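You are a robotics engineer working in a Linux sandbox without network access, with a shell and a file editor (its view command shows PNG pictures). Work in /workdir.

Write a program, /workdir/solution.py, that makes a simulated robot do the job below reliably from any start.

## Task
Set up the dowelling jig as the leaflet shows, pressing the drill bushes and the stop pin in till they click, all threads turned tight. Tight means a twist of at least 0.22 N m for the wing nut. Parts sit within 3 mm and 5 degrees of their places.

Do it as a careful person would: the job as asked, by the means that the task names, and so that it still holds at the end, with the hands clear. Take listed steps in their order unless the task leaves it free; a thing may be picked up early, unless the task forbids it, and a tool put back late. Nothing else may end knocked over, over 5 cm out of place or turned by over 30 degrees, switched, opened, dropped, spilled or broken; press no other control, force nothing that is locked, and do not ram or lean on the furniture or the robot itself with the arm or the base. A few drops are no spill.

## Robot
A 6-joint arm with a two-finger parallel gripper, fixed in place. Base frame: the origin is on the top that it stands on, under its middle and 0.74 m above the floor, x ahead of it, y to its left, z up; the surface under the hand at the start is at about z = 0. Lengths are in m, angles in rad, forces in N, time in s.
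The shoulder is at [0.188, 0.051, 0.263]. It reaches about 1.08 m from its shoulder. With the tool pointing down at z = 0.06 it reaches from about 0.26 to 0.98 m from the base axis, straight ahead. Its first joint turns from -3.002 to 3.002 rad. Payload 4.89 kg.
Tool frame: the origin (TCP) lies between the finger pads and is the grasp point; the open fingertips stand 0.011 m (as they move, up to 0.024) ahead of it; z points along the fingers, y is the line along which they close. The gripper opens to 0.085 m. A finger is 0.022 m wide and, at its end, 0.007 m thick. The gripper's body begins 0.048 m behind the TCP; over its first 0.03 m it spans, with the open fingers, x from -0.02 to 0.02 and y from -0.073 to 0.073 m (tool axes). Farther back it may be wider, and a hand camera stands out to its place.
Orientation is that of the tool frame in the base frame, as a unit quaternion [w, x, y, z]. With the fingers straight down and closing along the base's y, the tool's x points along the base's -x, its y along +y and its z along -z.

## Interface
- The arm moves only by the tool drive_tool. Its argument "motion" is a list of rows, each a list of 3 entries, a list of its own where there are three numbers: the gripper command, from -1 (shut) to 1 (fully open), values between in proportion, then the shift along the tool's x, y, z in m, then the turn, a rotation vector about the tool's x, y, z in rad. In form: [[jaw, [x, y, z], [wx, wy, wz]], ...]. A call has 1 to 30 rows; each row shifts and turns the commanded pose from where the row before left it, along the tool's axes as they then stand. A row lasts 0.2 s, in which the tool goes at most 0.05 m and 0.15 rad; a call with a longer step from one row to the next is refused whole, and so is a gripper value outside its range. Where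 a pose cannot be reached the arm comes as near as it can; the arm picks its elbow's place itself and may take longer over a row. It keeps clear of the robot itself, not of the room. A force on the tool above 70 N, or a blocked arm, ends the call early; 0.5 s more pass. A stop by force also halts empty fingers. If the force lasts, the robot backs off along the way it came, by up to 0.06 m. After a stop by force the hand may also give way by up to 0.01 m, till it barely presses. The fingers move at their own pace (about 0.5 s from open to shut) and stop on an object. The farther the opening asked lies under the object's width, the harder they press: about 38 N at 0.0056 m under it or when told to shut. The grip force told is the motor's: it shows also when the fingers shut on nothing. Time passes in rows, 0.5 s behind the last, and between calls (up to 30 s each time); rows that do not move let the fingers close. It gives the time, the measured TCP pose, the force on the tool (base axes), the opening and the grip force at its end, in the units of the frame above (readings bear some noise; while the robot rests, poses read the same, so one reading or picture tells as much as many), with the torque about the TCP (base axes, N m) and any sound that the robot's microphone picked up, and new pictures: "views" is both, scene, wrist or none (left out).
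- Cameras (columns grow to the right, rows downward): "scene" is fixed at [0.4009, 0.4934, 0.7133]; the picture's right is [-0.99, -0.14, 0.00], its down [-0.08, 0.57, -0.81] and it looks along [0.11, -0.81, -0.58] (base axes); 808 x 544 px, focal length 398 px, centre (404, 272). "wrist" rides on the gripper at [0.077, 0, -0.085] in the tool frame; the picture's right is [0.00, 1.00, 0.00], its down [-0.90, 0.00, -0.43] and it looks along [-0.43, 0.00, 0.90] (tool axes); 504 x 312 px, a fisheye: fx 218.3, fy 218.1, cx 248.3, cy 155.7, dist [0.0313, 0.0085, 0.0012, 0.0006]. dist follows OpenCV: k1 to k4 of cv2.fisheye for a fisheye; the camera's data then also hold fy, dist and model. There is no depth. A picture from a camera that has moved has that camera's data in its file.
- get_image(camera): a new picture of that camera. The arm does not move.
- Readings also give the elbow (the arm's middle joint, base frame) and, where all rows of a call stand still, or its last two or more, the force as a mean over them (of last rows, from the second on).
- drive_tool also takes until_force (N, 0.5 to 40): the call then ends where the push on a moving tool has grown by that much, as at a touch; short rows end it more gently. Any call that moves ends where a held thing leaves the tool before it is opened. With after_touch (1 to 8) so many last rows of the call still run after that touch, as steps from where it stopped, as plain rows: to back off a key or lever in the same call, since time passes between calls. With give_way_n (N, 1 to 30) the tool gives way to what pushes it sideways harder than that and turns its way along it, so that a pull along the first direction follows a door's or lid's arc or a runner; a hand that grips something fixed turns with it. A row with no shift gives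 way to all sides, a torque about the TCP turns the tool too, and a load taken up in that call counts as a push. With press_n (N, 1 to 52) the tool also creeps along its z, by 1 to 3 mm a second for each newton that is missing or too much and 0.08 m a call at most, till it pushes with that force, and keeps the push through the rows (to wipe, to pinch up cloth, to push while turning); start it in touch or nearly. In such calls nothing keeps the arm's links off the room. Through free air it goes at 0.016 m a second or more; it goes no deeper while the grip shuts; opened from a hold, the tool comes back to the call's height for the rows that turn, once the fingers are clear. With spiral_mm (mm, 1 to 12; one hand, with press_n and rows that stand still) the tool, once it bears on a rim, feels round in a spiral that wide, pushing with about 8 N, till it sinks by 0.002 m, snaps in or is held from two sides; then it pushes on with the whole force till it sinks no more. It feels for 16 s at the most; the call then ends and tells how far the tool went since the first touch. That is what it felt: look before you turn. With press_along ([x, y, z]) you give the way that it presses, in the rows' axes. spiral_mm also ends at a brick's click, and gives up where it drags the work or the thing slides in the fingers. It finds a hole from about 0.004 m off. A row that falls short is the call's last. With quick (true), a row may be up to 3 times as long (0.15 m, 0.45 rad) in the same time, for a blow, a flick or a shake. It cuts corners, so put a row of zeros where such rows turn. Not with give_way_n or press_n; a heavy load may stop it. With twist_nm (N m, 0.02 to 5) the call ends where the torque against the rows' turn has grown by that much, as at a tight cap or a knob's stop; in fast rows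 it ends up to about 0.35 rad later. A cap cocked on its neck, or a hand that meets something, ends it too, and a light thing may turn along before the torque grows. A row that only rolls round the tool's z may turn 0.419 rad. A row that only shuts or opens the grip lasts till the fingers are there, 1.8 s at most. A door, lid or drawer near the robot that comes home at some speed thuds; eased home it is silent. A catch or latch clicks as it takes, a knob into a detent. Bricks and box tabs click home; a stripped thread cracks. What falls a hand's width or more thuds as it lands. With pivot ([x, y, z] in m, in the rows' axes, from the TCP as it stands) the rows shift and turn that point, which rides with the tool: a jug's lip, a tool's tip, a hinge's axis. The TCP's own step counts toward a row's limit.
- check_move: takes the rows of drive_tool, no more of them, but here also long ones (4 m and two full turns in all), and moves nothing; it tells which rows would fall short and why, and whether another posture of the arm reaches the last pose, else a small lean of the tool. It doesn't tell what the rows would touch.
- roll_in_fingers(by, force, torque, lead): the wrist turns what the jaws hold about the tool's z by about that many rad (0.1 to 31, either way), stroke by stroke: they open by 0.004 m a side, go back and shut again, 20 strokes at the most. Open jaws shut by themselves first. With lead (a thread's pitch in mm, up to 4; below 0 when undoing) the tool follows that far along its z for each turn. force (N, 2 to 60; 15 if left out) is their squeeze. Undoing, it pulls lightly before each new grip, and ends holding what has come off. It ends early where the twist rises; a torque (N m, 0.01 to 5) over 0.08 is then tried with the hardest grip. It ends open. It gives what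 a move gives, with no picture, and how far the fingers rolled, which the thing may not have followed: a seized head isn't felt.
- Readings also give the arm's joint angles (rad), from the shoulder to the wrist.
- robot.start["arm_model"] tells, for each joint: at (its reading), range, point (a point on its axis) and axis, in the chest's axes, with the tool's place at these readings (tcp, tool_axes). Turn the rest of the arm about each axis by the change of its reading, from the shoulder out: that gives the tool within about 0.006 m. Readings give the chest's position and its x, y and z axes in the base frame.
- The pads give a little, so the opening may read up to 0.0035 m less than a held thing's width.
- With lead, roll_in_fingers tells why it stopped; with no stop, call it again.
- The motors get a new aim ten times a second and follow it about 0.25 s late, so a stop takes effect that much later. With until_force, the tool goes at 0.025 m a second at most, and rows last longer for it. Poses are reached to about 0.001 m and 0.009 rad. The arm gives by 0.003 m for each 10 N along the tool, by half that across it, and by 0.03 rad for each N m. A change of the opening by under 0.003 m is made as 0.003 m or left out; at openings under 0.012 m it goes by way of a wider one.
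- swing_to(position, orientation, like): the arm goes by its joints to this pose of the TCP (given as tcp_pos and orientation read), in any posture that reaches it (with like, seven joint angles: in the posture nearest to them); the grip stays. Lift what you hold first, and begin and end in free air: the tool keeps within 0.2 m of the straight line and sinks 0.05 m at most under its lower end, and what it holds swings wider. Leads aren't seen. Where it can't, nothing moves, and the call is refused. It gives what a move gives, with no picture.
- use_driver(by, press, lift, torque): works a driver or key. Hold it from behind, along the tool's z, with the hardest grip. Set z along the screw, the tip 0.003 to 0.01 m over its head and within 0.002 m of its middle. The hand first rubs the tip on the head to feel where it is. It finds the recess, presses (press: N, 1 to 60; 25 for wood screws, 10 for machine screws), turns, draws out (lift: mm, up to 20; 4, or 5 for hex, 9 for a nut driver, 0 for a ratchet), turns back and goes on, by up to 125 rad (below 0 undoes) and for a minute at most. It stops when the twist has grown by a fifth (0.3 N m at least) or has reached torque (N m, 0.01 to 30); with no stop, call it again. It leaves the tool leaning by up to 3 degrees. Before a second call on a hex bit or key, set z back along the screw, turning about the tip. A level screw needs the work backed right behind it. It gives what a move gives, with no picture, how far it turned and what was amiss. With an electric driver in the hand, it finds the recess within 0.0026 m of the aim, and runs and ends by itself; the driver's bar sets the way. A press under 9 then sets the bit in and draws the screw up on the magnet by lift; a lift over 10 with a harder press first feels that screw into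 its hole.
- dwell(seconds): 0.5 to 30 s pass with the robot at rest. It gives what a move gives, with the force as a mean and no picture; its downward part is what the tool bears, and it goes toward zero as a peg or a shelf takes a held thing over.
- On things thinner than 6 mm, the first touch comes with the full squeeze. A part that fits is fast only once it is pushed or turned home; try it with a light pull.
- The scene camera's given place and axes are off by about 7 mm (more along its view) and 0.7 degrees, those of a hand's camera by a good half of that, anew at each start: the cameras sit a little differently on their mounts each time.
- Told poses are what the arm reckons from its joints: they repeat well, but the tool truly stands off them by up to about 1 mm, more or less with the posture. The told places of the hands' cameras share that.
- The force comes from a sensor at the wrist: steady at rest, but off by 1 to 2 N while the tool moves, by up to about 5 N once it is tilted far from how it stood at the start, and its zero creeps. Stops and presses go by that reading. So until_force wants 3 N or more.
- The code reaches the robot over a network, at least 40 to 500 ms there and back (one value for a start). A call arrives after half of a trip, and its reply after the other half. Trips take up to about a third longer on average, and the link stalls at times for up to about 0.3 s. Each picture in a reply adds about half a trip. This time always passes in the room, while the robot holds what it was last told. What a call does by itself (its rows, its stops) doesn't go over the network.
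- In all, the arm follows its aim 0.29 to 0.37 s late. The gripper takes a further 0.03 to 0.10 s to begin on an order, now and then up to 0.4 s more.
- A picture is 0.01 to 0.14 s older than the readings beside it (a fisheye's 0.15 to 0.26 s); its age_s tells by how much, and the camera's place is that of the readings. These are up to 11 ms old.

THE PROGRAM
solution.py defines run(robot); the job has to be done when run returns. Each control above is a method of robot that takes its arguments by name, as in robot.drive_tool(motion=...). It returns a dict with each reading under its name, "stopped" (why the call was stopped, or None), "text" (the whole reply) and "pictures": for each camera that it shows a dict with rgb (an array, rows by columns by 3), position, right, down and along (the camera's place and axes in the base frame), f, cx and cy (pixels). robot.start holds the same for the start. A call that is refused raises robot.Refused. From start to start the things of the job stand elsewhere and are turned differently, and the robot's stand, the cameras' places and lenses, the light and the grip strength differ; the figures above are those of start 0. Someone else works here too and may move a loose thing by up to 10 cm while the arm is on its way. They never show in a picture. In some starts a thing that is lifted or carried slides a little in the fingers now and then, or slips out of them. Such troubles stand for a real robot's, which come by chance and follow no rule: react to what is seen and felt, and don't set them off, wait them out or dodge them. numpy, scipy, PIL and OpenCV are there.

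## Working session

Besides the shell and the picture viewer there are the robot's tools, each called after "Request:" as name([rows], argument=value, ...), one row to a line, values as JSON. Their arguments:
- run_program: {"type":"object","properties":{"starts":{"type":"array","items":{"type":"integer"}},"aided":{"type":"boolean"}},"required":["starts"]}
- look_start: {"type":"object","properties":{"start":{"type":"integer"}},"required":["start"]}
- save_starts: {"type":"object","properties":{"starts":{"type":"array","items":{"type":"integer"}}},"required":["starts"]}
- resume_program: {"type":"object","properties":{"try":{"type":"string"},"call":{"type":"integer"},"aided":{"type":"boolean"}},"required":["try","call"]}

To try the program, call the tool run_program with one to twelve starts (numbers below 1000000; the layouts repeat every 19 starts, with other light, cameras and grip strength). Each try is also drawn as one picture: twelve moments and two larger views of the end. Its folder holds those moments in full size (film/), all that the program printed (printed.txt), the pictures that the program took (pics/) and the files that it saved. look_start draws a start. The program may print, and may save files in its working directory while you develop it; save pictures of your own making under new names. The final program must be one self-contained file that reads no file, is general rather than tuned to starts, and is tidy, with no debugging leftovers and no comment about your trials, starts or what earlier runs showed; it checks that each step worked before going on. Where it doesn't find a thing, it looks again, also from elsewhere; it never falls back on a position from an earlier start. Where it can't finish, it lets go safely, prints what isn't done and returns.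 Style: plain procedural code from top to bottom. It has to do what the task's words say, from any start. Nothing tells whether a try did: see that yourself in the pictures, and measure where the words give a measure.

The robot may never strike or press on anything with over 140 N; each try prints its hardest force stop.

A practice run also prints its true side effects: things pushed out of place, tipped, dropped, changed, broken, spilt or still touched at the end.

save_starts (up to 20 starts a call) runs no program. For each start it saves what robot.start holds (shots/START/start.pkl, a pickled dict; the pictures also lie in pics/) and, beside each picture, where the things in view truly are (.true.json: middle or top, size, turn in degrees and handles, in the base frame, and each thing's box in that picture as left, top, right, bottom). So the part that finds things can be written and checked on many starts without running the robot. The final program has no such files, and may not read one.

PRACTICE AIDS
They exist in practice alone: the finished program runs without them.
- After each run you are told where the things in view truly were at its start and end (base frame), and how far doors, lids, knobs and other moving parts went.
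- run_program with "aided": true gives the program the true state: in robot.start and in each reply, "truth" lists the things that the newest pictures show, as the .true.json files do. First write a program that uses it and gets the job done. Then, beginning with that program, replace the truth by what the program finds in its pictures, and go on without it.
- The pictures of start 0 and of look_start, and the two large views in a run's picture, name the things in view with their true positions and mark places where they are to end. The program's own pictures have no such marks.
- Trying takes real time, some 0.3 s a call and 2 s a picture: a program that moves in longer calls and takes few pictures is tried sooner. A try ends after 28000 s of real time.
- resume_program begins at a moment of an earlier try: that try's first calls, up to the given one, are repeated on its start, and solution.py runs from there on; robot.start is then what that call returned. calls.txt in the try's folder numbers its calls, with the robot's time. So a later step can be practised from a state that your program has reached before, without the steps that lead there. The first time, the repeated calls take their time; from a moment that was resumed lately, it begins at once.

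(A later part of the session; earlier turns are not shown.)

```bash
cd /workdir; cat src/c_camera.py src/e_move.py src/d_jig.py
```

```text
# ---------------------------------------------------------------- pictures

def tone(rgb):
    """Colour as lightness, redness and yellowness, in which the light's strength and cast only add an offset."""
    return np.log(np.asarray(rgb, np.float32) + 8) @ np.float32([[0.17, 1.3, 0], [0.17, -1.3, 1], [0.17, 0, -1]])


def view_of(picture):
    """A picture with its camera's told pose and lens."""
    axes = Rotation.from_matrix(np.array([picture["right"], picture["down"], picture["along"]]).T).as_matrix()
    rgb = np.asarray(picture["rgb"], np.float32)
    told = frame(picture["position"], axes)
    return SimpleNamespace(log=np.log(rgb + 8), tone=blur(tone(rgb), 0.6), told=told, pose=told, dist=picture.get("dist"), hand=[],
                           focal=np.array([picture["f"], picture.get("fy", picture["f"])]),
                           centre=np.array([picture["cx"], picture["cy"]]),
                           lit=np.ones(rgb.shape[:2], np.float32))


def project(view, points, pose=None):
    """Pixel (column, row) of points."""
    pose = view.pose if pose is None else pose
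    local = (points - pose[:3, 3]) @ pose[:3, :3]
    if view.dist is None:
        return view.centre + view.focal * local[..., :2] / np.maximum(local[..., 2:], 1e-3)
    radius = np.hypot(local[..., 0], local[..., 1]) + 1e-9
    angle = np.arctan2(radius, local[..., 2])
    bent = angle * np.polyval(np.r_[view.dist[::-1], 1], angle * angle)
    return view.centre + view.focal * local[..., :2] * (bent / radius)[..., None]


def sample(image, pixels):
    """Values of an image at pixels; zero outside it."""
    flat = pixels.reshape(-1, pixels.shape[-2], 2).astype(np.float32)
    values = cv2.remap(image, flat, None, cv2.INTER_LINEAR, borderMode=cv2.BORDER_CONSTANT)
    return values.reshape(pixels.shape[:-1] + image.shape[2:])


def blur(image, sigma):
    return cv2.GaussianBlur(image, (0, 0), sigma)


def grid(pose, half_x, half_y, step):
    """Points on a pose's xy plane, as rows (y) by columns (x)."""
    xs, ys = np.meshgrid(np.arange(-half_x, half_x + step / 2, step), np.arange(-half_y, half_y + step / 2, step))
    return apply(pose, np.stack([xs, ys, 0 * xs], -1))


# ---------------------------------------------------------------- moving

def note(job, reply):
    """Take over the readings of a reply."""
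    w, x, y, z = reply["orientation"]
    job.reply = reply
    job.tool = frame(reply["tcp_pos"], Rotation.from_quat([x, y, z, w]).as_matrix())
    job.heard += [line for line in reply["text"].splitlines() if line.startswith("heard")]
    return reply


def settle(job, pose):
    """Name the pose outright, so that the arm's aim and the program's agree again."""
    x, y, z, w = Rotation.from_matrix(pose[:3, :3]).as_quat().tolist()
    try:
        note(job, job.robot.swing_to(position=pose[:3, 3].tolist(), orientation=[w, x, y, z],
                                     like=job.reply["joint angles"]))
        job.aim = pose
    except job.robot.Refused:
        job.aim = job.tool


def rows_through(job, start, poses):
    jaw = float(np.clip(2 * job.opening / FULL_OPENING - 1, -1, 1))
    rows = []
    for before, after in zip([start] + list(poses), poses):
        step = inverse(before) @ after
        rows.append([jaw, step[:3, 3].tolist(), Rotation.from_matrix(step[:3, :3]).as_rotvec().tolist()])
    return rows


def drive(job, poses, **limits):
    """Go through the poses, one a row. False if the arm stopped or fell short on the way."""
    for first in range(0, len(poses), 30):
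        batch = poses[first:first + 30]
        reply = note(job, job.robot.drive_tool(motion=rows_through(job, job.aim, batch), **limits))
        if "out of reach" in reply["text"]:
            settle(job, job.tool)
            return False
        job.aim = job.tool if reply["stopped"] or "press_n" in limits else batch[-1]
        if reply["stopped"]:
            return False
    return True


def line(start, end, step=0.04, swing=0.13):
    """Poses on the straight way from start to end, the start left out."""
    spin = Rotation.from_matrix(start[:3, :3].T @ end[:3, :3]).as_rotvec()
    shift = end[:3, 3] - start[:3, 3]
    count = int(max(np.linalg.norm(shift) / step, np.linalg.norm(spin) / swing)) + 1
    share = np.arange(1, count + 1)[:, None] / count
    return frame(start[:3, 3] + share * shift, start[:3, :3] @ turn(share * spin))


def slide(job, pose, step=0.04, **limits):
    return drive(job, line(job.aim, pose, step), **limits)


def rest(job, rows=2, **limits):
    return drive(job, [job.aim] * rows, **limits)


def set_fingers(job, opening):
    """Open or shut the fingers; gives the width that they reached."""
    job.opening = opening
    rest(job, 2)
    return job.reply["width"]


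def arc(start, end):
    """Poses round the robot's base from start to end, with the wrist turning the way that its joints allow."""
    joints = joints_for(np.array([start, end]))
    if np.isnan(joints).any():
        return None
    ends = np.array([start[:3, 3], end[:3, 3]]) - SHOULDER * (1, 1, 0)
    polar = np.c_[np.hypot(ends[:, 0], ends[:, 1]), np.arctan2(ends[:, 1], ends[:, 0]), ends[:, 2]]
    change, travel = joints[1] - joints[0], polar[1] - polar[0]
    spin = abs(change[0]) + abs(change[1] + change[2] - change[3]) + abs(change[4]) + abs(change[5])
    count = int(max(np.linalg.norm(travel * (1, polar[:, 0].max(), 1)) / 0.04, spin / 0.14)) + 1
    share = np.arange(1, count + 1)[:, None] / count
    radius, bearing, height = (polar[0] + share * travel).T
    places = np.c_[radius * np.cos(bearing) + SHOULDER[0], radius * np.sin(bearing), height]
    return frame(places, tool_axes(joints[0] + share * change))


def raised(pose, height):
    return shifted(pose, Z * max(height - pose[2, 3], 0))


def routes(job, goal):
    """Ways to the goal as lists of legs, the plainest first: low, higher, then by the open space before the jig."""
    start = job.aim
    middle = frame(spot(job.jig, (0, -0.08, 0)) if job.jig is not None else (0.55, -0.2, 0), DOWN)
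    middle[:3, :3] = about(Z, np.arctan2(middle[1, 3], middle[0, 3])) @ DOWN
    for detour in (False, True):
        for height in (0, 0.09, 0.13, 0.17, 0.22, 0.28, 0.34):
            for share in (1, 0):
                stops = [raised(start, height * share), raised(goal, height * share)]
                if detour:
                    stops.insert(1, raised(middle, max(height, 0.15)))
                legs = [arc(a, b) for a, b in zip(stops, stops[1:])]
                if all(leg is not None for leg in legs) and (share or detour):
                    rise = [line(start, stops[0])] if stops[0][2, 3] > start[2, 3] + 0.001 else []
                    sink = [line(stops[-1], goal)] if stops[-1][2, 3] > goal[2, 3] + 0.001 else []
                    yield rise + legs + sink


def within_reach(job, poses):
    """Whether the robot itself says that it can go through the poses."""
    coarse = poses[::-1][::len(poses) // 30 + 1][::-1]
    try:
        return "would fall short" not in job.robot.check_move(motion=rows_through(job, job.aim, coarse))["text"]
    except job.robot.Refused:
        return False


def travel(job, goal):
    """Go to the goal through free air. False if there is no clear way or the arm did not get there."""
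    solids, opening = obstacles(job), job.reply["width"]
    load = apply(job.held.in_hand, job.held.kind.hull) if job.held else np.zeros((0, 3))
    ends = clearance(job, np.array([job.aim, goal]), opening, solids, load)
    needed = min(0.012, ends.min() - 0.002)
    refusals = 0
    for legs in routes(job, goal):
        poses = np.concatenate(legs)
        between = frame((poses[1:, :3, 3] + poses[:-1, :3, 3]) / 2, poses[1:, :3, :3])
        if clearance(job, np.concatenate([poses, between]), opening, solids, load).min() < needed:
            continue
        if within_reach(job, poses):
            arrived = all(drive(job, leg) for leg in legs)
            if arrived:
                settle(job, goal)
            return arrived
        refusals += 1
        if refusals == 4:
            break
    return False


def snap(job):
    """A wrist picture, taken at rest, with what the fingers hide masked out."""
    rest(job, 1)
    view = view_of(job.robot.get_image(camera="wrist")["pictures"]["wrist"])
    view.tool = view.told @ inverse(job.camera_told)
    view.opening = job.reply["width"]
    job.views.append(corrected(job, view))
    return view


def corrected(job, view):
    view.pose = view.told @ job.camera_error
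    view.hand = [moved(solid, view.tool) for solid in hand_solids(view.opening)]
    rows, columns = np.indices(view.lit.shape)
    lit = (np.hypot(columns - view.centre[0], rows - view.centre[1]) < 1.08 * view.focal[0]).astype(np.uint8)
    for solid in view.hand:
        cv2.fillConvexPoly(lit, cv2.convexHull(np.int32(project(view, solid.corners))), 0)
    view.lit = cv2.erode(lit, np.ones((9, 9), np.uint8)).astype(np.float32)
    return view


def look(job, target, distance, side=Z, heading=None, unlike=()):
    """Photograph a point from about that distance and side, and from other sides than the views in `unlike`."""
    camera = job.camera_told @ job.camera_error
    leans = np.array([0 * X] + [lean * np.array([np.cos(a), np.sin(a), 0]) for lean in (0.2, 0.4, 0.6, 0.8, 1.0)
                                for a in np.arange(12) * np.pi / 6])
    headings = np.arange(12) * np.pi / 6
    upright = about(Z, headings) @ DOWN @ about(Y, 0.22)
    axes = (turn(leans)[:, None] @ upright).reshape(-1, 3, 3)
    sides = np.repeat(turn(leans) @ Z, len(headings), 0)
    solids = obstacles(job)
    for scale in (1.0, 1.25, 0.8, 1.6):
        eyes = target + sides * distance * scale
        tools = frame(eyes - axes @ camera[:3, 3], axes)
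        cost = 2 * np.linalg.norm(sides - unit(np.asarray(side, float)), axis=1) + 0.7 * (1 + axes[:, 2, 2])
        if heading is None:
            cost += 0.12 * np.abs(joints_for(tools) - joints_for(job.aim)).sum(1)
        else:
            cost += 1 - np.cos(np.tile(headings, len(leans)) - heading)
        for view in unlike:
            cost += 6 * np.maximum(0.5 - np.linalg.norm(sides - unit(view.pose[:3, 3] - target), axis=1), 0)
        cost[clearance(job, tools, job.reply["width"], solids) < 0.012] = np.nan
        tries = 0
        for index in np.argsort(cost)[:np.isfinite(cost).sum()]:
            if hidden(eyes[index], target, job.fixed).any():
                continue
            if travel(job, tools[index]):
                return snap(job)
            tries += 1
            if tries == 4:
                break
    return None


# ---------------------------------------------------------------- finding the fixed things

CALIBRATION_VIEWS = [(0, (0, -0.1, 1), 0.24), (np.pi / 2, (0, -0.6, 1), 0.2), (np.pi / 2, (0.3, -0.1, 1), 0.2),
                     (np.pi, (0, -0.1, 1), 0.24), (-np.pi / 2, (0, -0.4, 1), 0.2), (-np.pi / 2, (-0.4, -0.2, 1), 0.2)]


def bright_patch(view, centre, half, step, solid, yaws):
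    """Best pose and match of a solid's top face, which is lighter than the bench around it."""
    top = solid.corners[:, 2].max()
    points = grid(frame((centre[0], centre[1], top)), half, half, step)
    pixels = project(view, points)
    seen = sample(view.lit, pixels) > 0.99
    light = sample(view.log[..., 1], pixels)
    light[~seen] = np.median(light[seen]) if seen.any() else 0
    reach = step * np.ceil((np.linalg.norm(solid.corners[:, :2], axis=1).max() + 0.035) / step)
    found = []
    for yaw in yaws:
        gap = gap_to(solid, grid(frame(Z * top / 2, about(Z, -yaw)), reach, reach, step))
        inside, rim = (gap < -step / 3).astype(np.float32), ((gap > step / 3) & (gap < 0.03)).astype(np.float32)
        means = [cv2.filter2D(light, -1, mask / mask.sum()) for mask in (inside, rim)]
        spreads = [cv2.filter2D(light ** 2, -1, mask / mask.sum()) - mean ** 2
                   for mask, mean in zip((inside, rim), means)]
        match = (means[0] - means[1]) / np.sqrt(np.maximum(2 * spreads[0] + spreads[1], 0) + 0.04)
        row, column = np.unravel_index(match.argmax(), match.shape)
        found.append((match[row, column], frame(points[row, column] * (1, 1, 0), about(Z, yaw))))
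    return max(found, key=first)


def dark_mark(view, pose, x, y, radius):
    """Pixel and contrast of a round dark mark near (x, y) on the plate, or None."""
    half = radius + 0.009
    points = grid(pose @ frame((x, y, PLATE_TOP)), half, half, 0.0004)
    pixels = project(view, points)
    if sample(view.lit, pixels).min() < 0.99:
        return None
    light = np.exp(sample(view.log[..., :2].mean(2), pixels))
    dark = 1 - light / np.percentile(light, 75)
    middle = len(points) // 2
    off = np.linalg.norm(points - points[middle, middle], axis=-1)
    centre = points.reshape(-1, 3)[np.where(off < 0.007, blur(dark, radius / 0.0008), -1).argmax()]
    for _ in range(4):
        off = np.linalg.norm(points - centre, axis=-1)
        around = np.median(dark[(off > radius + 0.002) & (off < radius + 0.004)])
        contrast = np.median(dark[off < 0.85 * radius]) - around
        if contrast < 0.15:
            return None
        weight = np.clip((dark - around) / contrast - 0.2, 0, 0.6) * (off < radius + 0.002)
        centre = (points * weight[..., None]).sum((0, 1)) / weight.sum()
    return project(view, centre), contrast


def plate_in(view, guess, span):
    """The plate's pose as one wrist picture shows it, and the pixels of its marks by number."""
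    yaws = yaw_of(guess) + np.radians(np.arange(-span, span + 1, 1.0))
    _, pose = bright_patch(view, guess[:2, 3], 0.26, 0.002, PLATE_FACE, yaws)
    readings = []
    for candidate in (pose, pose @ frame(axes=about(Z, np.pi))):
        marks = {number: dark_mark(view, candidate, *mark) for number, mark in enumerate(PLATE_MARKS)}
        marks = {number: mark for number, mark in marks.items() if mark}
        readings.append((marks[4][1] if 4 in marks else 0, candidate, {n: mark[0] for n, mark in marks.items()}))
    return max(readings, key=first)


def calibrate(job, sightings):
    """Fit the camera's seat on the hand and the jig's pose to the plate's marks. Gives the misfit in pixels."""
    marks = np.array([(x, y, PLATE_TOP) for x, y, _ in PLATE_MARKS])
    start = job.jig

    def poses(values):
        return frame(values[:3], turn(values[3:6])), start @ frame(values[6:9], about(Z, values[9]))

    def misfit(values):
        error, jig = poses(values)
        misses = [project(view, spot(jig, marks[number]), view.told @ error) - pixel
                  for view, found in sightings for number, pixel in found.items()]
        return np.r_[np.ravel(misses), values[:3] / 0.02, values[3:6] / 0.03, values[8] / 0.0005]

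    result = least_squares(misfit, np.zeros(10), loss="soft_l1", f_scale=0.4, x_scale=0.01)
    job.camera_error, job.jig = poses(result.x)
    job.jig[2, 3] = 0
    return np.median(np.abs(result.fun[:-7]))


def find_block(job, views):
    """The pose of the holed block beside the plate on which most views agree."""
    yaws = yaw_of(job.jig) + np.radians(np.arange(-16, 17, 2))
    found = [bright_patch(view, spot(job.jig, (0.28, -0.03, 0)), 0.14, 0.002, BLOCK, yaws) for view in views]
    return max(found, key=lambda entry: entry[0] + sum(
        score for score, pose in found if np.linalg.norm(pose[:3, 3] - entry[1][:3, 3]) < 0.01))[1]


def find_leaflet(job, views):
    """The leaflet's pose: the place behind the jig where its face is whiter than what borders it."""
    along = np.linspace(0.03, 0.97, 12)
    border = np.array([(u, v) for u in along for v in (0, 1)] + [(u, v) for u in (0, 1) for v in along])

    def on_face(margin):
        u, v = ((border - 0.5) * (1 + margin * np.array([2 / LEAFLET_WIDTH, 2 / 0.297])) + 0.5).T
        return np.c_[(u - 0.5) * LEAFLET_WIDTH, v * LEAFLET_LEAN, v * LEAFLET_TOP]

    best = np.array([0, 0.2, 0])
    for spans, step, margin in (((0.36, 0.16, 0.5), 0.02, 0.02), ((0.03, 0.03, 0.08), 0.005, 0.006)):
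        axes = [np.arange(-span, span + 1e-6, size) for span, size in zip(spans, (step, step, 2.5 * step))]
        tries = best + np.stack(np.meshgrid(*axes), -1).reshape(-1, 3)
        poses = job.jig @ frame(tries * (1, 1, 0), about(Z, tries[:, 2]))
        score = np.zeros(len(poses))
        for view in views:
            white = np.clip((blur(view.log[..., 2], 1) - view.log[..., 2][view.lit > 0].min()) / 4, 0, 1)
            white = np.dstack([white, view.lit])
            inner, outer = (sample(white, project(view, apply(poses, on_face(m)))) for m in (-margin, margin))
            score += (np.clip(inner[..., 0] - outer[..., 0], -0.25, 0.25) * inner[..., 1] * outer[..., 1]).sum(1)
        best = tries[score.argmax()]
    return poses[score.argmax()]


def find_jig(job):
    """Find the jig, calibrate the wrist camera on it and map what stands round it."""
    for _ in range(3):
        scene = view_of(job.robot.get_image(camera="scene")["pictures"]["scene"])
        _, guess = bright_patch(scene, (0.45, -0.15), 0.75, 0.006, PLATE_FACE, np.radians(np.arange(0, 180, 4)))
        job.fixed = [box(-2, 2, -2, 2, 0, LEAFLET_TOP)]
        view = look(job, spot(guess, Z * 0.27), 0.14)
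        contrast, pose, marks = plate_in(view, guess, 6) if view else (0, None, {})
        if contrast and len(marks) >= 3:
            break
    else:
        return False
    job.jig = pose
    room = [box(-1.5, 1.5, 0.41, 1, 0, 1.5), box(-1.5, 1.5, 0.28, 1, 0.42, 0.72)]
    job.fixed = [moved(solid, pose) for solid in room + [box(-0.6, 0.6, 0.1, 1, 0, LEAFLET_TOP),
                                                         box(-1, 1, -1, 1, 0, STUD_TOP)]] + [PLINTH]
    views, sightings = [view], [(view, marks)]
    for heading, side, distance in CALIBRATION_VIEWS:
        view = look(job, spot(pose, (0, -0.01, STUD_TOP + 0.001)), distance,
                    pose[:3, :3] @ side, yaw_of(pose) + heading)
        if view:
            views.append(view)
            contrast, seen, marks = plate_in(view, pose, 3)
            if contrast and angle_between(seen, pose) < 0.2:
                sightings.append((view, marks))
    if len(sightings) < 4 or calibrate(job, sightings) > 1.0:
        return False
    job.views = [corrected(job, view) for view in views]
    job.fixed = [moved(solid, job.jig) for solid in [PLATE, FENCE] + STUDS + room]
    job.fixed += [moved(BLOCK, find_block(job, views)), moved(LEAFLET, find_leaflet(job, views)), PLINTH]
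    return True
```

```bash
cd /workdir; cat src/f_parts.py src/g_plan.py src/h_track.py
```

```text
# ---------------------------------------------------------------- finding the loose parts

def in_sight(view, centre, radius, solids):
    """Those solids that may stand before or behind a ball in this view."""
    eye = view.pose[:3, 3]
    ray = eye + np.arange(0, np.linalg.norm(centre - eye) + 0.1, 0.01)[:, None] * unit(centre - eye)
    return [solid for solid in solids + view.hand if gap_to(solid, ray).min() < radius + 0.01]


def probes(kind, pose, view, scene):
    """Pairs of points, in the part's frame, to both sides of each edge that the view shows, and their due contrast."""
    eye, edges = view.pose[:3, 3], kind.edges
    sight = unit(spot(inverse(pose), eye) - edges[:, :3])
    facing = np.einsum("nij,nj->ni", edges[:, 6:12].reshape(-1, 2, 3), sight) > 0
    sharp = (edges[:, 6:9] * edges[:, 9:12]).sum(1) < 0.5
    shown = (facing[:, 0] != facing[:, 1]) | (facing.all(1) & sharp)
    edges, sight, facing = edges[shown], sight[shown], facing[shown]
    across = np.cross(edges[:, 3:6], sight)
    length = np.minimum(np.linalg.norm(across, axis=1), 0.004)
    across = unit(across) * np.sign((across * (edges[:, 6:9] + edges[:, 9:12])).sum(1))[:, None]
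    reach = 1.3 * np.linalg.norm(eye - spot(pose, kind.middle)) / view.focal[0]
    pairs = edges[:, :3] + reach * np.array([-across, across])
    solids = [moved(solid, pose) for solid in kind.looks] + scene
    points = apply(pose, pairs.reshape(-1, 3))
    number, share, normal = (value.reshape((2, -1) + value.shape[1:]) for value in first_hit(eye, points, solids))
    tones = tone([solid.colour for solid in solids] + [BENCH])[number]
    tones[..., 0] -= 0.5 * (1 - np.maximum(normal[..., 2], 0))
    due = tones[0] - tones[1]
    covered = (share < 0.98) & (number != edges[:, 12])
    keep = (number[0] == edges[:, 12]) & ~covered[1] & (sample(view.lit, project(view, points))
                                                       .reshape(2, -1).min(0) > 0.99)
    weight = length * np.minimum(np.linalg.norm(due, axis=1) / 0.4, 1) * keep
    return pairs[:, weight > 0], due[weight > 0], weight[weight > 0]


def match(kind, poses, views, sets):
    """How well the pictures show the due contrasts at each pose, from -1 to 1; hidden edges count as unseen."""
    total, weights = np.zeros(len(poses)), 0.8 * kind.radius * len(views)
    for view, (pairs, due, weight) in zip(views, sets):
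        if len(weight):
            tones = sample(view.tone, project(view, apply(poses, pairs.reshape(-1, 3))))
            seen = tones[:, :len(weight)] - tones[:, len(weight):]
            size = np.linalg.norm(due, axis=1)
            total += ((seen * due).sum(-1) / np.sqrt((seen ** 2).sum(-1) + (0.6 * size) ** 2)) @ (weight / size)
            weights += weight.sum()
    return total / weights


def nudged(pose, centre, moves):
    """The pose after moves (shift and turn about the centre, six numbers each)."""
    return frame(centre + moves[..., :3], turn(moves[..., 3:])) @ shifted(pose, -centre)


def refine(kind, pose, views, solids, freedom):
    """Match and pose after a search along the rows of `freedom`, each a shift and turn of the size expected."""
    scenes = [in_sight(view, spot(pose, kind.middle), kind.radius, solids) for view in views]
    draws = np.random.default_rng(0).normal(size=(8, 40 * len(freedom), len(freedom)))
    for draw, scale in zip(draws, (1, 0.8, 0.6, 0.45, 0.3, 0.2, 0.14, 0.1)):
        sets = [probes(kind, pose, view, scene) for view, scene in zip(views, scenes)]
        moves = np.vstack([np.zeros(6), scale * draw @ freedom])
        scores = match(kind, nudged(pose, spot(pose, kind.middle), moves), views, sets)
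        pose = nudged(pose, spot(pose, kind.middle), moves[np.argsort(-scores)[:4]].mean(0))
    return match(kind, pose[None], views, sets)[0], pose


def on_flat(kind, size):
    """The freedom of a part that rests on a flat top."""
    return np.diag([size, size, 0, 0, 0, size / kind.radius])[[0, 1, 5]]


def in_air(kind, size):
    return np.diag([size] * 3 + [size / kind.radius] * 2 + [size / kind.radius])


def search(kind, place, views, solids, span):
    """Best match and pose of a part that rests, in any of its ways, near a place on a flat top."""
    scenes = [in_sight(view, place, kind.radius + span, solids) for view in views]
    step = 0.007 * min(np.linalg.norm(view.pose[:3, 3] - place) for view in views) + 0.0003
    shifts = grid(np.eye(4), span, span, step).reshape(-1, 3)
    shifts = frame(shifts[np.linalg.norm(shifts, axis=1) <= span + step])
    found = [(0, None)]
    in_hole = [frame(-Z * kind.shank)] if kind.shank and place[2] > 0.01 else []
    for rank, resting in enumerate(in_hole + kind.rests):
        round_about = abs(resting[2, 2]) > 0.99 and kind not in (NUT, BAR)
        count = 1 if round_about else 96 if kind is BAR else 20
        best = []
        for yaw in np.arange(count) * 2 * np.pi / count:
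            pose = frame(place, about(Z, yaw)) @ resting
            sets = [probes(kind, pose, view, scene) for view, scene in zip(views, scenes)]
            scores = match(kind, shifts @ pose, views, sets)
            best.append((scores.max(), shifts[scores.argmax()] @ pose))
        score, pose = refine(kind, max(best, key=first)[1], views, solids, on_flat(kind, step))
        body = apply(pose, kind.hull)
        if min(gap_to(solid, body[body[:, 2] > place[2] + 0.003]).min() for solid in solids) > -0.004:
            found.append((score - 0.015 * rank, pose))
    return max(found, key=first)


def ground(points, solids):
    """The points lowered onto the low solid or the bench beneath them."""
    heights = np.zeros(points.shape[:-1])
    for solid in solids:
        top = solid.corners[:, 2].max()
        if top < 0.07 and np.ptp(solid.corners[:, :2], axis=0).max() > 0.1:
            under = gap_to(solid, points * (1, 1, 0) + Z * (top - 0.003)) < 0
            heights[under] = np.maximum(heights[under], top)
    return points * (1, 1, 0) + heights[..., None] * Z


def roundness(image, sigma):
    """How strongly an image bulges at each point in its flattest direction: edges and lines give nothing."""
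    image = blur(np.float32(image), sigma)
    xx, yy, xy = (cv2.Sobel(image, -1, dx, dy, scale=sigma ** 2 / 4) for dx, dy in ((2, 0), (0, 2), (1, 1)))
    return -(xx + yy) / 2 - np.hypot((xx - yy) / 2, xy)


def hints(job, kind, views, solids):
    """Places, the likeliest first, where the views agree on one of the kind's signs."""
    step = 0.0025
    places = ground(grid(job.jig @ frame((0, -0.04, 0)), 0.66, 0.38, step), solids)
    found = []
    for colour, radius, height in kind.signs:
        due = unit(tone(colour) - tone(BENCH))
        total, weights = np.zeros(places.shape[:2]), np.full(places.shape[:2], 0.15)
        for view in views:
            eye, pixels = view.pose[:3, 3], project(view, places + Z * height)
            distance = np.linalg.norm(places - eye, axis=-1)
            weight = (sample(view.lit, pixels) > 0.99) * (distance < 0.55) * (0.3 / distance) ** 2
            weight[weight > 0] *= ~hidden(eye, places[weight > 0] + Z * height, solids)
            levels = np.uint8(np.clip(40 * (view.tone - tone(BENCH)) + 128, 0, 255))
            seen = (np.float32(levels) - cv2.medianBlur(levels, 45)) / 40
            along = seen @ due
            shows = np.maximum(along - 0.5 * np.linalg.norm(seen - along[..., None] * due, axis=-1), 0)
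            blobs = roundness(sample(shows, pixels) * (weight > 0), 0.7 * radius / step)
            total += weight * np.sqrt(np.maximum(blobs, 0))
            weights += weight
        strength = np.float32(total / weights)
        peaks = (strength == cv2.dilate(strength, np.ones((15, 15)))) & (strength > 0.03)
        found += list(enumerate(places[peaks][np.argsort(-strength[peaks])]))
    return [place for _, place in sorted(found, key=first)
            if min(gap_to(solid, place + Z * 0.008) for solid in solids) > 0.003]


def best_views(views, place, solids, count):
    """The nearest views that show the place."""
    place = place + Z * 0.02
    views = [view for view in views if sample(view.lit, project(view, place[None]))[0] > 0.99
             and not hidden(view.pose[:3, 3], place, solids)[0]]
    return sorted(views, key=lambda view: np.linalg.norm(view.pose[:3, 3] - place))[:count]


# ---------------------------------------------------------------- choosing grasps

LIFT = 0.06
GRASP_LEVELS = [(0.006, 0.004), (0.004, 0.0025), (0.0025, 0.001)]


def obstacles(job, without=None):
    """The fixed things and all parts whose places are known, but for the one in the hand."""
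    parts = [part for part in job.parts if part.pose is not None and part is not job.held and part is not without]
    return job.fixed + [moved(solid, part.pose) for part in parts for solid in part.kind.solids]


def lowest_tip(tools, opening):
    """Height of the fingertips' lowest corner."""
    return (tools[..., 2, 3] + tools[..., 2, 2] * tip_reach(opening) - np.abs(tools[..., 2, 0]) * PAD_HALF
            - np.abs(tools[..., 2, 1]) * (opening / 2 + 0.007))


def pose_costs(job, tools, width, opening, solids, margin):
    """Cost of working at each tool pose with the fingers that far open; endless where there is no room."""
    tilt = np.arccos(np.clip(-tools[..., 2, 2], -1, 1))
    able = (tilt < 1.1) & (lowest_tip(tools, width) > 0.0012)
    able[able] = joint_room(job, joints_for(shifted(tools[able], Z * LIFT))) > 0
    room = np.concatenate([clearance(job, chunk, opening, solids) for chunk in np.array_split(tools[able], 8)])
    costs = np.full(tilt.shape, np.inf)
    ease = np.minimum(joint_room(job, joints_for(tools[able])), 0.4)
    costs[able] = np.where(room < margin, np.inf, 1.3 * tilt[able] ** 2 - 60 * np.minimum(room, 0.006) - ease)
    return costs


def short_of_seat(kind, grips, width):
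    """How far above its seat a part held so must be let go, for the fingertips to stay clear of the jig."""
    return np.maximum(kind.shank + 0.0045 - lowest_tip(grips, width), 0)


def goal_costs(job, part, goals, grips, width, level):
    """Tool poses and their costs, goals by grips, for bringing the part to its seat or onto the bench."""
    short = np.zeros(len(grips))
    if goals is part.seats:
        short = short_of_seat(part.kind, grips, width)
    tools = shifted(goals[:, None] @ grips, short[:, None] * Z)
    costs = np.full(tools.shape[:2], np.inf)
    able = short < (0.6 * part.kind.shank or 0.012)
    costs[:, able] = 50 * short[able] + pose_costs(job, tools[:, able], width, width + 2 * level[0],
                                                   obstacles(job, part), level[1])
    return tools, costs


def bench_places(job, part):
    """Poses in which the part could rest on free bench before the jig, where the arm moves easily."""
    spots = grid(job.jig @ frame((0, -0.17, 0)), 0.3, 0.06, 0.03).reshape(-1, 3)
    room = np.min([gap_to(solid, spots + Z * 0.008) for solid in obstacles(job, part)], 0)
    merit = 6 * np.minimum(room, 0.09) - np.abs(np.linalg.norm(spots - SHOULDER * (1, 1, 0), axis=1) - 0.55)
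    poses = frame(spots[np.argsort(-merit)[[0, 5]]])[:, None, None] @ ANY_YAW[::2, None] @ part.kind.rests[0]
    poses = (poses @ (ANY_YAW[:1] if part.kind is BAR else ANY_YAW[::12])).reshape(-1, 4, 4)
    hulls = apply(poses, part.kind.hull)
    return poses[np.min([gap_to(solid, hulls).min(1) for solid in obstacles(job, part)], 0) > 0.012]


def plan_grasp(job, part):
    """The best grasp that lets the part go straight to its seat, or else to a better place on the bench."""
    kind, bench = part.kind, bench_places(job, part)
    for level, goals in ((0, part.seats), (1, part.seats), (0, bench), (1, bench), (2, bench)):
        level, plans = GRASP_LEVELS[level], []
        for hold in [hold for hold in kind.holds if hold.square or goals is bench]:
            opening = hold.width + 2 * level[0]
            tools = part.pose @ kind.alike[:, None] @ hold.tools
            costs = hold.costs + pose_costs(job, tools, hold.width, opening, obstacles(job), level[1])
            for failed in part.failed:
                apart = np.abs(tools - failed)
                costs[(apart[..., :3, :3].max((-1, -2)) < 0.3) & (apart[..., :3, 3].max(-1) < 0.015)] += 3
            able = np.isfinite(costs.min(0))
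            if able.any() and len(goals):
                costs[:, able] += goal_costs(job, part, goals, hold.tools[able], hold.width, level)[1].min(0)
                spin, grip = np.unravel_index(costs.argmin(), costs.shape)
                plans.append((costs.min(), SimpleNamespace(spin=kind.alike[spin], grip=hold.tools[grip], hold=hold,
                                                           opening=opening, direct=goals is part.seats)))
        if plans and np.isfinite(min(plans, key=first)[0]):
            return min(plans, key=first)[1]
    return None


# ---------------------------------------------------------------- keeping track of the parts

FAINT, SURE = 0.24, 0.36
SURVEYS = [(0.34, [(-0.39, -0.2), (-0.39, 0.1), (-0.13, 0.11), (-0.13, -0.2), (0.13, -0.2), (0.13, 0.11),
                   (0.39, 0.1), (0.39, -0.2)]),
           (0.26, [(x, y) for x in (0.52, 0.26, 0, -0.26, -0.52) for y in (-0.27, -0.06, 0.12)])]


def middle_of(part):
    return spot(part.pose, part.kind.middle)


def survey(job, distance, places):
    """Pictures from above of places on the bench."""
    views = [look(job, place + Z * 0.015, distance) for place in ground(np.array(places), job.fixed)]
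    return [view for view in views if view]


def bench_survey(job, number):
    distance, places = SURVEYS[number]
    return survey(job, distance, [spot(job.jig, (x, y, 0)) for x, y in places])


def candidates(job, part, views):
    """Poses, the likeliest first, where these views may show the part."""
    kind, solids, found = part.kind, obstacles(job, part), []
    for place in hints(job, kind, views, solids)[:3 if kind is BAR else 7 * len(kind.signs) + 2]:
        near = best_views(views, place, solids, 3)
        if near:
            found.append(search(kind, place, near, solids, 0.008 if kind is BAR else 0.018))
            if found[-1][0] > 0.5:
                break
    return [pose for score, pose in sorted(found, key=first, reverse=True) if score > FAINT]


def close_look(job, part, place, views):
    """One more picture of a place, slanted so that the hand's shadow falls aside."""
    toward = unit((job.tool[:3, 3] - place) * (1, 1, 0) + 0.001 * X)
    view = look(job, place, 0.25 if part.kind is BAR else 0.18, Z + 0.45 * toward, unlike=views)
    return views + [view] if view else views


def inspect(job, part, pose):
    """Look closely where the part is thought to be and measure its pose. False if it is not there."""
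    kind, solids, views = part.kind, obstacles(job, part), []
    middle = spot(pose, kind.middle)
    place = ground(middle, solids)
    for count in (1, 2, 3):
        views = close_look(job, part, np.maximum(middle, place + Z * 0.012), views)
        if not views:
            return False
        score, found = search(kind, place, views, solids, 0.006 if kind is BAR else 0.012)
        if count > 1 and score < SURE:
            score, found = max((score, found), at_any_angle(kind, pose if found is None else found, views, solids),
                               key=first)
        if count > 1 and score > SURE:
            part.pose, part.views = found, views
            return True
        if score < 0.1 * count:
            break
    return False


def at_any_angle(kind, pose, views, solids):
    """Match and pose of a part that may lean on something. Its x axis is made level where its shape allows."""
    for size in (0.005, 0.002):
        score, pose = refine(kind, pose, views, solids, in_air(kind, size))
    if len(kind.alike) > 2:
        pose = pose @ frame(axes=about(Z, np.arctan2(-pose[2, 0], pose[2, 1])))
    return score - 0.04, pose


def locate(job, part):
    """Find the part and measure its pose: where it was, else near there, else anywhere on the bench."""
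    if part.pose is not None and inspect(job, part, part.pose):
        return True
    last, part.pose = part.pose, None
    near = [] if last is None else [spot(last, part.kind.middle) + job.jig[:3, :3] @ (x, y, 0)
                                    for x, y in ((-0.07, -0.04), (0.07, -0.04), (0, 0.07))]
    for attempt in range(3):
        views = bench_survey(job, attempt - 1) if attempt else survey(job, 0.27, near) if near else []
        if any(inspect(job, part, pose) for pose in candidates(job, part, views)[:3]):
            return True
    return False


def check_neighbours(job, part):
    """Find again any loose part near this one that the last pictures no longer show in its place."""
    for other in job.parts:
        if other is not part and not other.fitted and other.pose is not None:
            solids = obstacles(job, other)
            views = best_views(part.views, middle_of(other), solids, 3)
            if views and np.linalg.norm(middle_of(other) - middle_of(part)) < 0.15 + other.kind.radius:
                if refine(other.kind, other.pose, views, solids, on_flat(other.kind, 0.001))[0] < FAINT:
                    locate(job, other)


def map_parts(job):
    """Give every part a first pose, so that the hand can keep clear of them all."""
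    views = list(job.views) + bench_survey(job, 0)
    order = [BAR] + BUSH_KINDS + [NUT, PIN, RISER]
    for part in sorted(job.parts, key=lambda part: [kind is part.kind for kind in order].index(True)):
        part.pose = next(iter(candidates(job, part, views)), None)
    for part in job.parts:
        if part.pose is None:
            locate(job, part)


def measure_in_hand(job, part):
    """Follow any slide of the held part between the pads."""
    view, (x, y, z) = snap(job), job.tool[:3, :3].T
    kind, pose, solids = part.kind, job.tool @ part.in_hand, obstacles(job)
    for size in (0.003, 0.001):
        freedom = size * np.array([np.r_[x, 0, 0, 0], np.r_[z, 0, 0, 0], np.r_[0, 0, 0, y / kind.radius]])
        score, pose = refine(kind, pose, [view], solids, freedom)
    if score > FAINT:
        part.in_hand = inverse(job.tool) @ pose
    return score > FAINT


def measure_on_seat(job, part, view):
    """Whether the part shows on its stud or in its hole; its pose then has the height and turn that it shows."""
    kind, solids, views = part.kind, obstacles(job, part), [view]
    freedom = np.diag([0.0004, 0.0004, 0.002, 0, 0, 0.15 if kind is NUT else 0.002])[[0, 1, 2, 5]]
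    upright = part.seat @ frame(axes=about(Z, yaw_of(inverse(part.seat) @ part.pose) if kind is NUT else 0))
    for _ in range(3):
        score, pose = max((refine(kind, shifted(upright, Z * rise), views, solids, freedom)
                           for rise in (0, 0.006, 0.012)), key=first)
        if score > SURE or len(views) > 1 and score > FAINT:
            part.pose = pose
            return True
        views = close_look(job, part, spot(part.seat, Z * (kind.height + 0.008)), views)
    return False
```

```bash
cd /workdir; cat src/i_job.py tmp/dev.py
```

```text
# ---------------------------------------------------------------- handling one part

def holding(job):
    """Whether the part is still between the pads; if not, it is taken to be where the hand lost it."""
    part = job.held
    if part and job.reply["width"] < 0.005:
        part.pose, job.held = job.tool @ part.in_hand, None
    return job.held is not None


def rise(job, height=LIFT):
    """Go straight up, as far as the arm can."""
    job.aim = job.tool if np.linalg.norm(job.aim[:3, 3] - job.tool[:3, 3]) > 0.002 else job.aim
    return slide(job, shifted(job.aim, Z * height), 0.02)


def lower(job, tool, force):
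    """Go gently down to a pose or to a touch. Gives how far above the pose the hand stands."""
    slide(job, tool, 0.002 if job.aim[2, 3] - tool[2, 3] < 0.058 else 0.003, until_force=force)
    return job.tool[2, 3] - tool[2, 3]


def let_go(job, slack=0.004):
    """Open the fingers a little, go straight up, then open them wide."""
    if job.held:
        job.held.pose, job.held = job.tool @ job.held.in_hand, None
    if job.opening == 0:
        set_fingers(job, job.reply["width"] + 2 * slack)
    rise(job)
    set_fingers(job, FULL_OPENING)


def pick(job, part, plan):
    """Take the part up. False if it has moved, is out of reach or did not come along."""
    kind, grip = part.kind, plan.spin @ plan.grip
    part.failed.append(part.pose @ grip)
    if not travel(job, shifted(part.pose @ grip, Z * LIFT)):
        return False
    solids, view = obstacles(job, part), snap(job)
    if best_views([view], middle_of(part) - Z * 0.02, solids, 1):
        score, pose = refine(kind, part.pose, [view], solids, on_flat(kind, 0.001))
        if score < 0.15 or np.linalg.norm(spot(pose, kind.middle) - middle_of(part)) > 0.003:
            part.failed.pop()
            return False
    part.pose = refine(kind, part.pose, part.views + [view], solids, on_flat(kind, 0.0007))[1]
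    tool = part.pose @ grip
    set_fingers(job, plan.opening)
    if not (within_reach(job, line(job.aim, tool)) and slide(job, shifted(tool, Z * 0.032))):
        let_go(job)
        return False
    short = lower(job, tool, 6)
    if job.reply["stopped"]:
        rise(job, 0.001)
    width = set_fingers(job, 0) if short < 0.003 else 0
    if not plan.hold.width - (0.0045 if plan.hold.square else 0.014) < width < plan.hold.width + 0.003:
        let_go(job)
        return False
    part.in_hand, job.held = inverse(grip), part
    part.in_hand[[0, 2], 3] = (inverse(job.tool) @ part.pose)[[0, 2], 3]
    part.failed.pop()
    rise(job)
    return holding(job)


def carry(job, part, goals, height):
    """Hold the part that high over the best of the goals that the arm gets to. Gives the goal and its tool pose."""
    for level in GRASP_LEVELS:
        tools, costs = goal_costs(job, part, goals, inverse(part.in_hand)[None], job.reply["width"], level)
        costs = costs[:, 0] + 0.05 * np.abs(joints_for(tools[:, 0]) - joints_for(job.aim)).sum(1)
        for index in np.argsort(costs)[:min(np.isfinite(costs).sum(), 6)]:
            tool, over = tools[index, 0], shifted(goals[index] @ inverse(part.in_hand), Z * height)
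            if travel(job, over) and within_reach(job, line(over, tool)):
                return goals[index], tool
            if not holding(job):
                return None, None
    return None, None


def set_down(job, part):
    """Lay the held part on free bench."""
    goal, tool = carry(job, part, bench_places(job, part), LIFT)
    if goal is not None:
        slide(job, shifted(tool, Z * 0.02))
        lower(job, shifted(tool, -Z * 0.002), 4)
    elif holding(job):
        lower(job, shifted(job.aim, -Z * job.aim[2, 3]), 4)
    let_go(job)


def insert(job, part):
    """Put the held part on its stud or into its hole. True if it went in far enough to be let go."""
    kind, seat_level = part.kind, part.seat[2, 3]
    mouth = seat_level + kind.shank if kind.shank else STUD_TOP
    for twist in (0, 0.008, -0.008, 0):
        goal, _ = carry(job, part, part.seats, mouth + 0.016 - seat_level)
        if goal is None:
            return False
        measure_in_hand(job, part)
        if not holding(job):
            return False
        grip = inverse(part.in_hand)
        tool = goal @ frame(axes=about(Z, twist)) @ grip
        if clearance(job, shifted(tool, Z * (mouth - seat_level))[None], job.reply["width"], obstacles(job))[0] < 0:
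            continue
        stop = seat_level + short_of_seat(kind, grip, job.reply["width"])
        enough = STUD_TOP - 0.004 if kind is NUT else stop + 0.003
        if slide(job, shifted(tool, Z * (mouth + 0.006 - seat_level)), 0.01):
            lower(job, shifted(tool, Z * max(stop - seat_level - 0.003, -0.001)), 5)
            if holding(job) and (job.tool @ part.in_hand)[2, 3] > enough:
                rest(job, 6, press_n=8, spiral_mm=4, press_along=(-job.tool[2, :3]).tolist())
        if not holding(job):
            return False
        if (job.tool @ part.in_hand)[2, 3] <= enough:
            return True
        rise(job, mouth + 0.016 - (job.tool @ part.in_hand)[2, 3])
    return False


def place(job, part):
    """Bring a loose part to its stud or hole, by way of the bench if it cannot be held rightly at once."""
    for _ in range(10):
        if not locate(job, part):
            return False
        check_neighbours(job, part)
        plan = plan_grasp(job, part)
        if plan and pick(job, part, plan):
            if plan.direct and insert(job, part):
                let_go(job)
                if measure_on_seat(job, part, snap(job)):
                    return True
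            elif holding(job):
                set_down(job, part)
        if job.opening != FULL_OPENING:
            let_go(job)
    return False


# ---------------------------------------------------------------- making a part fast

def go_over(job, point, yaws, opening, sweep=0.0):
    """Hover with the fingers straight down over a point for their tips, at the best of the yaws.

    The wrist must be free to turn on by `sweep`. Gives the tool's pose with the tips at the point.
    """
    tools = frame(point + Z * tip_reach(opening), about(Z, yaws) @ DOWN)
    turns = tools[:, None] @ frame(axes=about(Z, np.linspace(0, sweep, 9)))
    solids = [solid for solid in obstacles(job) if gap_to(solid, point) > 0.012]
    rooms = clearance(job, turns.reshape(-1, 4, 4), opening, solids).reshape(len(tools), -1).min(1)
    rolls = joints_for(tools)[:, 5]
    costs = np.where((rooms > 0.001) & (rolls + sweep < job.limits[5, 1] - 0.07),
                     np.abs(rolls + sweep / 2) - 200 * np.minimum(rooms, 0.015), np.inf)
    for index in np.argsort(costs)[:min(np.isfinite(costs).sum(), 4)]:
        if travel(job, shifted(tools[index], Z * 0.04)):
            return tools[index]
    return None


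def press_home(job, part):
    """Press on a bush or the pin with the shut fingers until it clicks."""
    top = spot(part.seat, Z * part.kind.height)
    for _ in range(3):
        if "heard: snap" in job.heard:
            return True
        tool = go_over(job, top, yaw_of(ANY_YAW), 0)
        if tool is None:
            return False
        set_fingers(job, 0)
        lower(job, shifted(tool, -Z * 0.004), 5)
        for force in (15, 28, 40, 52):
            if "heard: snap" not in job.heard:
                rest(job, 4, press_n=force)
        rise(job)
        set_fingers(job, FULL_OPENING)
    return "heard: snap" in job.heard


def screwed(tool, angle, steps, lead=0.0):
    """Poses that turn the tool clockwise about its axis, following a thread with that lead."""
    angles = np.linspace(0, angle, steps + 1)[1:]
    return tool @ frame(angles[:, None] * Z * lead / (2 * np.pi), about(Z, angles))


def run_down(job, part):
    """Turn the wing nut by its wing tips, half a turn at a time, until it bears on the bar."""
    opening, tips = 0.052, spot(part.pose, (0, 0, 0)) * (1, 1, 0) + Z * (BAR_TOP + 0.009)
    tool = go_over(job, tips, yaw_of(part.pose) + np.array([0.5, 1.5]) * np.pi, opening, 2.7)
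    if tool is None:
        return False
    set_fingers(job, opening)
    if lower(job, tool, 6) > 0.003:
        return False
    stroke = min(np.pi, job.limits[5, 1] - 0.05 - joints_for(tool)[5])
    for _ in range(20):
        if abs(set_fingers(job, 0) - 0.042) > 0.005:
            return False
        whole = drive(job, screwed(job.aim, stroke, 14, THREAD_LEAD), twist_nm=0.12)
        part.pose = frame(part.pose[:3, 3], about(Z, yaw_of(job.tool) + np.pi / 2))
        set_fingers(job, opening)
        if not whole:
            return True
        tool = frame(tool[:3, 3], job.aim[:3, :3])
        drive(job, screwed(tool, -np.pi, 8))
        stroke = np.pi
    return False


def tighten(job, part):
    """Turn the nut tight with the half-open fingers as a fork on its wings."""
    opening, tips = 0.024, spot(part.pose, (0, 0, 0)) * (1, 1, 0) + Z * (BAR_TOP + 0.004)
    tool = go_over(job, tips, yaw_of(part.pose) + np.array([0, np.pi]), opening, 2.2)
    if tool is None:
        return False
    set_fingers(job, opening)
    if lower(job, tool, 6) > 0.003:
        return False
    idle, firm = job.reply["ft_torque"][2], 0
    for _ in range(55):
        drive(job, list(screwed(job.aim, 0.04, 1)) * 3)
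        firm = firm + 1 if job.reply["ft_torque"][2] - idle > TIGHT else 0
        if firm == 2:
            break
    drive(job, screwed(job.tool, -0.15, 1))
    return firm == 2


def screw_on(job, part):
    """Run a wing nut down its stud and turn it tight."""
    for _ in range(4):
        seated = part.pose[2, 3] < BAR_TOP + 0.002
        done = tighten(job, part) if seated else run_down(job, part)
        let_go(job)
        part.pose = frame(part.pose[:3, 3], about(Z, yaw_of(job.tool) + (0 if seated else np.pi / 2)))
        if seated and done:
            return True
        if not measure_on_seat(job, part, snap(job)):
            return False
    return False


# ---------------------------------------------------------------- the job

THREAD_LEAD, TIGHT = 0.00125, 0.45


def new_job(robot):
    job = SimpleNamespace(robot=robot, parts=[], held=None, jig=None, fixed=[], views=[], heard=[],
                          opening=FULL_OPENING, camera_error=np.eye(4))
    note(job, robot.start)
    job.aim = job.tool
    job.limits = np.delete(np.array(robot.start["arm_model"]["range"]), 2, 0)
    job.camera_told = inverse(job.tool) @ view_of(robot.start["pictures"]["wrist"]).told
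    return job


def parts_in_order(jig):
    """The leaflet's steps: each part with its seat."""
    steps = [(RISER, (x, STUD_Y, PLATE_TOP)) for x in (-STUD_X, STUD_X)] + [(BAR, (0, STUD_Y, RISER_TOP))]
    steps += [(NUT, (x, STUD_Y, BAR_TOP)) for x in (-STUD_X, STUD_X)]
    steps += [(kind, (x, STUD_Y, BAR_TOP - kind.shank)) for kind, (_, _, x, _) in zip(BUSH_KINDS, BUSHES)]
    steps += [(PIN, PIN_HOLE + (PLATE_TOP - PIN.shank,))]
    return [SimpleNamespace(kind=kind, seat=jig @ frame(at), pose=None, fitted=False, failed=[], views=[],
                            seats=jig @ frame(at) @ (ANY_YAW[:1] if kind is BAR else ANY_YAW)) for kind, at in steps]


def fit(job, part):
    job.heard = []
    if not place(job, part):
        return False
    if part.kind is NUT:
        return screw_on(job, part)
    return press_home(job, part) if part.kind.shank else True


def run(robot):
    job = new_job(robot)
    if not find_jig(job):
        print("Nothing is done: the jig was not found.")
        return
    job.parts = parts_in_order(job.jig)
    map_parts(job)
    for part in job.parts:
        part.fitted = fit(job, part)
        if not part.fitted:
            break
    rise(job)
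    missing = [part.kind.name for part in job.parts if not part.fitted]
    print("Not done: " + ", ".join(missing) + "." if missing else "The jig is set up.")


# ======== development harness (not part of the final file)
import time as _time, functools as _ft, pickle as _pk
np.set_printoptions(precision=2, suppress=True, linewidth=200)
_S = SimpleNamespace(depth=0, truth=[], job=None, calls=0, t0=_time.time())
def _log(*a): print('%4d %5.0fs' % (_S.calls, _S.job.reply['time'] if _S.job else 0), ' ' * _S.depth, *a, flush=True)
def _true(part):
    key = part.kind.name.split()[0] if 'bush' in part.kind.name else part.kind.name.split()[-1]
    pose = _S.job.tool @ part.in_hand if _S.job.held is part else part.pose
    if pose is None: return 'no pose'
    c = spot(pose, part.kind.middle); cj = spot(inverse(_S.job.jig), c) * 1000
    tilt = np.degrees(np.arccos(np.clip(pose[2, 2], -1, 1)))
    txt = 'J%s tilt %.0f' % (cj.round(1), tilt)
    ts = [t for t in _S.truth if key in t['name']]
    if ts:
        t = min(ts, key=lambda t: np.linalg.norm(np.array(t['centre']) - c))
        txt += ' | err %s true tilt %s' % (((c - t['centre']) * 1000).round(1), t['tilt'])
        if part.kind in (NUT, BAR): txt += ' dyaw %.1f' % ((np.degrees(yaw_of(pose)) - t['yaw'] + 90) % 180 - 90)
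    return txt
def _wrap(name, pre=False):
    f = globals()[name]
    @_ft.wraps(f)
    def g(job, *a, **k):
        part = a[0] if a and hasattr(a[0], 'kind') else None
        if pre: _log('>', name, part.kind.name if part else '')
        _S.depth += 1; _S.last = None
        r = f(job, *a, **k)
        _S.depth -= 1
        txt = r if isinstance(r, (bool, np.bool_)) or r is None else ''
        if name == 'plan_grasp' and r:
            T = part.pose @ r.spin @ r.grip
            txt = 'direct %s hold %d tilt %.0f/%.0f open %.0f' % (r.direct, [h is r.hold for h in part.kind.holds].index(True), np.degrees(np.arccos(-T[2, 2].clip(-1, 1))), np.degrees(np.arccos(-r.grip[2, 2].clip(-1, 1))), 1000 * (r.opening - r.hold.width))
        if name == 'carry': txt = r[0] is not None
        if name == 'candidates': txt = len(r)
        _log(name, part.kind.name if part else '', txt, _true(part) if part and name not in ('plan_grasp', 'candidates', 'carry') else '', 'sc %.2f' % _S.last if _S.last is not None and name in ('inspect', 'measure_in_hand', 'measure_on_seat', 'pick') else '')
        return r
    globals()[name] = g
for _n in ('inspect', 'plan_grasp', 'pick', 'measure_in_hand', 'insert', 'set_down', 'measure_on_seat', 'press_home', 'run_down', 'tighten', 'find_jig', 'map_parts', 'candidates'): _wrap(_n)
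_wrap('fit', True)
def _keep(name):
    f = globals()[name]
    def g(*a, **k):
        r = f(*a, **k); _S.last = r[0]; return r
    globals()[name] = g
_keep('refine'); _keep('search')
_travel = travel
def travel(job, goal):
    r = _travel(job, goal)
    if not r: _log('travel failed', goal[:3, 3] * 1000, joints_for(goal))
    return r
_new_job, _run = new_job, run
class _W:
    def __init__(s, robot): s.r = robot; s.Refused = robot.Refused; s.start = robot.start
    def __getattr__(s, n):
        def f(**k):
            _S.calls += 1
            try: r = getattr(s.r, n)(**k)
            except s.Refused as e: _log('REFUSED', n, str(e)[:100]); raise
            if r.get('truth'): _S.truth = r['truth']
            if n == 'check_move':
                if 'short' in r['text']: _log('CHK', r['text'][:110])
            elif n != 'get_image':
                extra = [l[:100] for l in r['text'].splitlines() if l.startswith(('heard', 'the tool went', 'out of'))]
                if r['stopped'] or extra or 'press_n' in k or (n == 'drive_tool' and len(k['motion']) == 3 and abs(k['motion'][0][2][2]) > .03 and abs(r['ft_torque'][2]) > .1):
                    _log('.', {a: b for a, b in k.items() if a not in ('motion', 'press_along')}, 'z %.1f' % (1000 * r['tcp_pos'][2]), 'F', r['contact_force'], 'Tz', r['ft_torque'][2], 'w %.1f' % (1000 * r['width']), 'q %.2f' % r['joint angles'][-1], (r['stopped'] or '').split(';')[0][:90], *extra)
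            return r
        return f
def new_job(robot):
    _S.job = _new_job(robot); return _S.job
def run(robot):
    try: _run(_W(robot))
    finally:
        job = _S.job
        _pk.dump(dict(jig=job.jig, err=job.camera_error, told=job.camera_told, limits=job.limits, fixed=job.fixed), open('job.pkl', 'wb'))
        print('real %.0f s' % (_time.time() - _S.t0))
```

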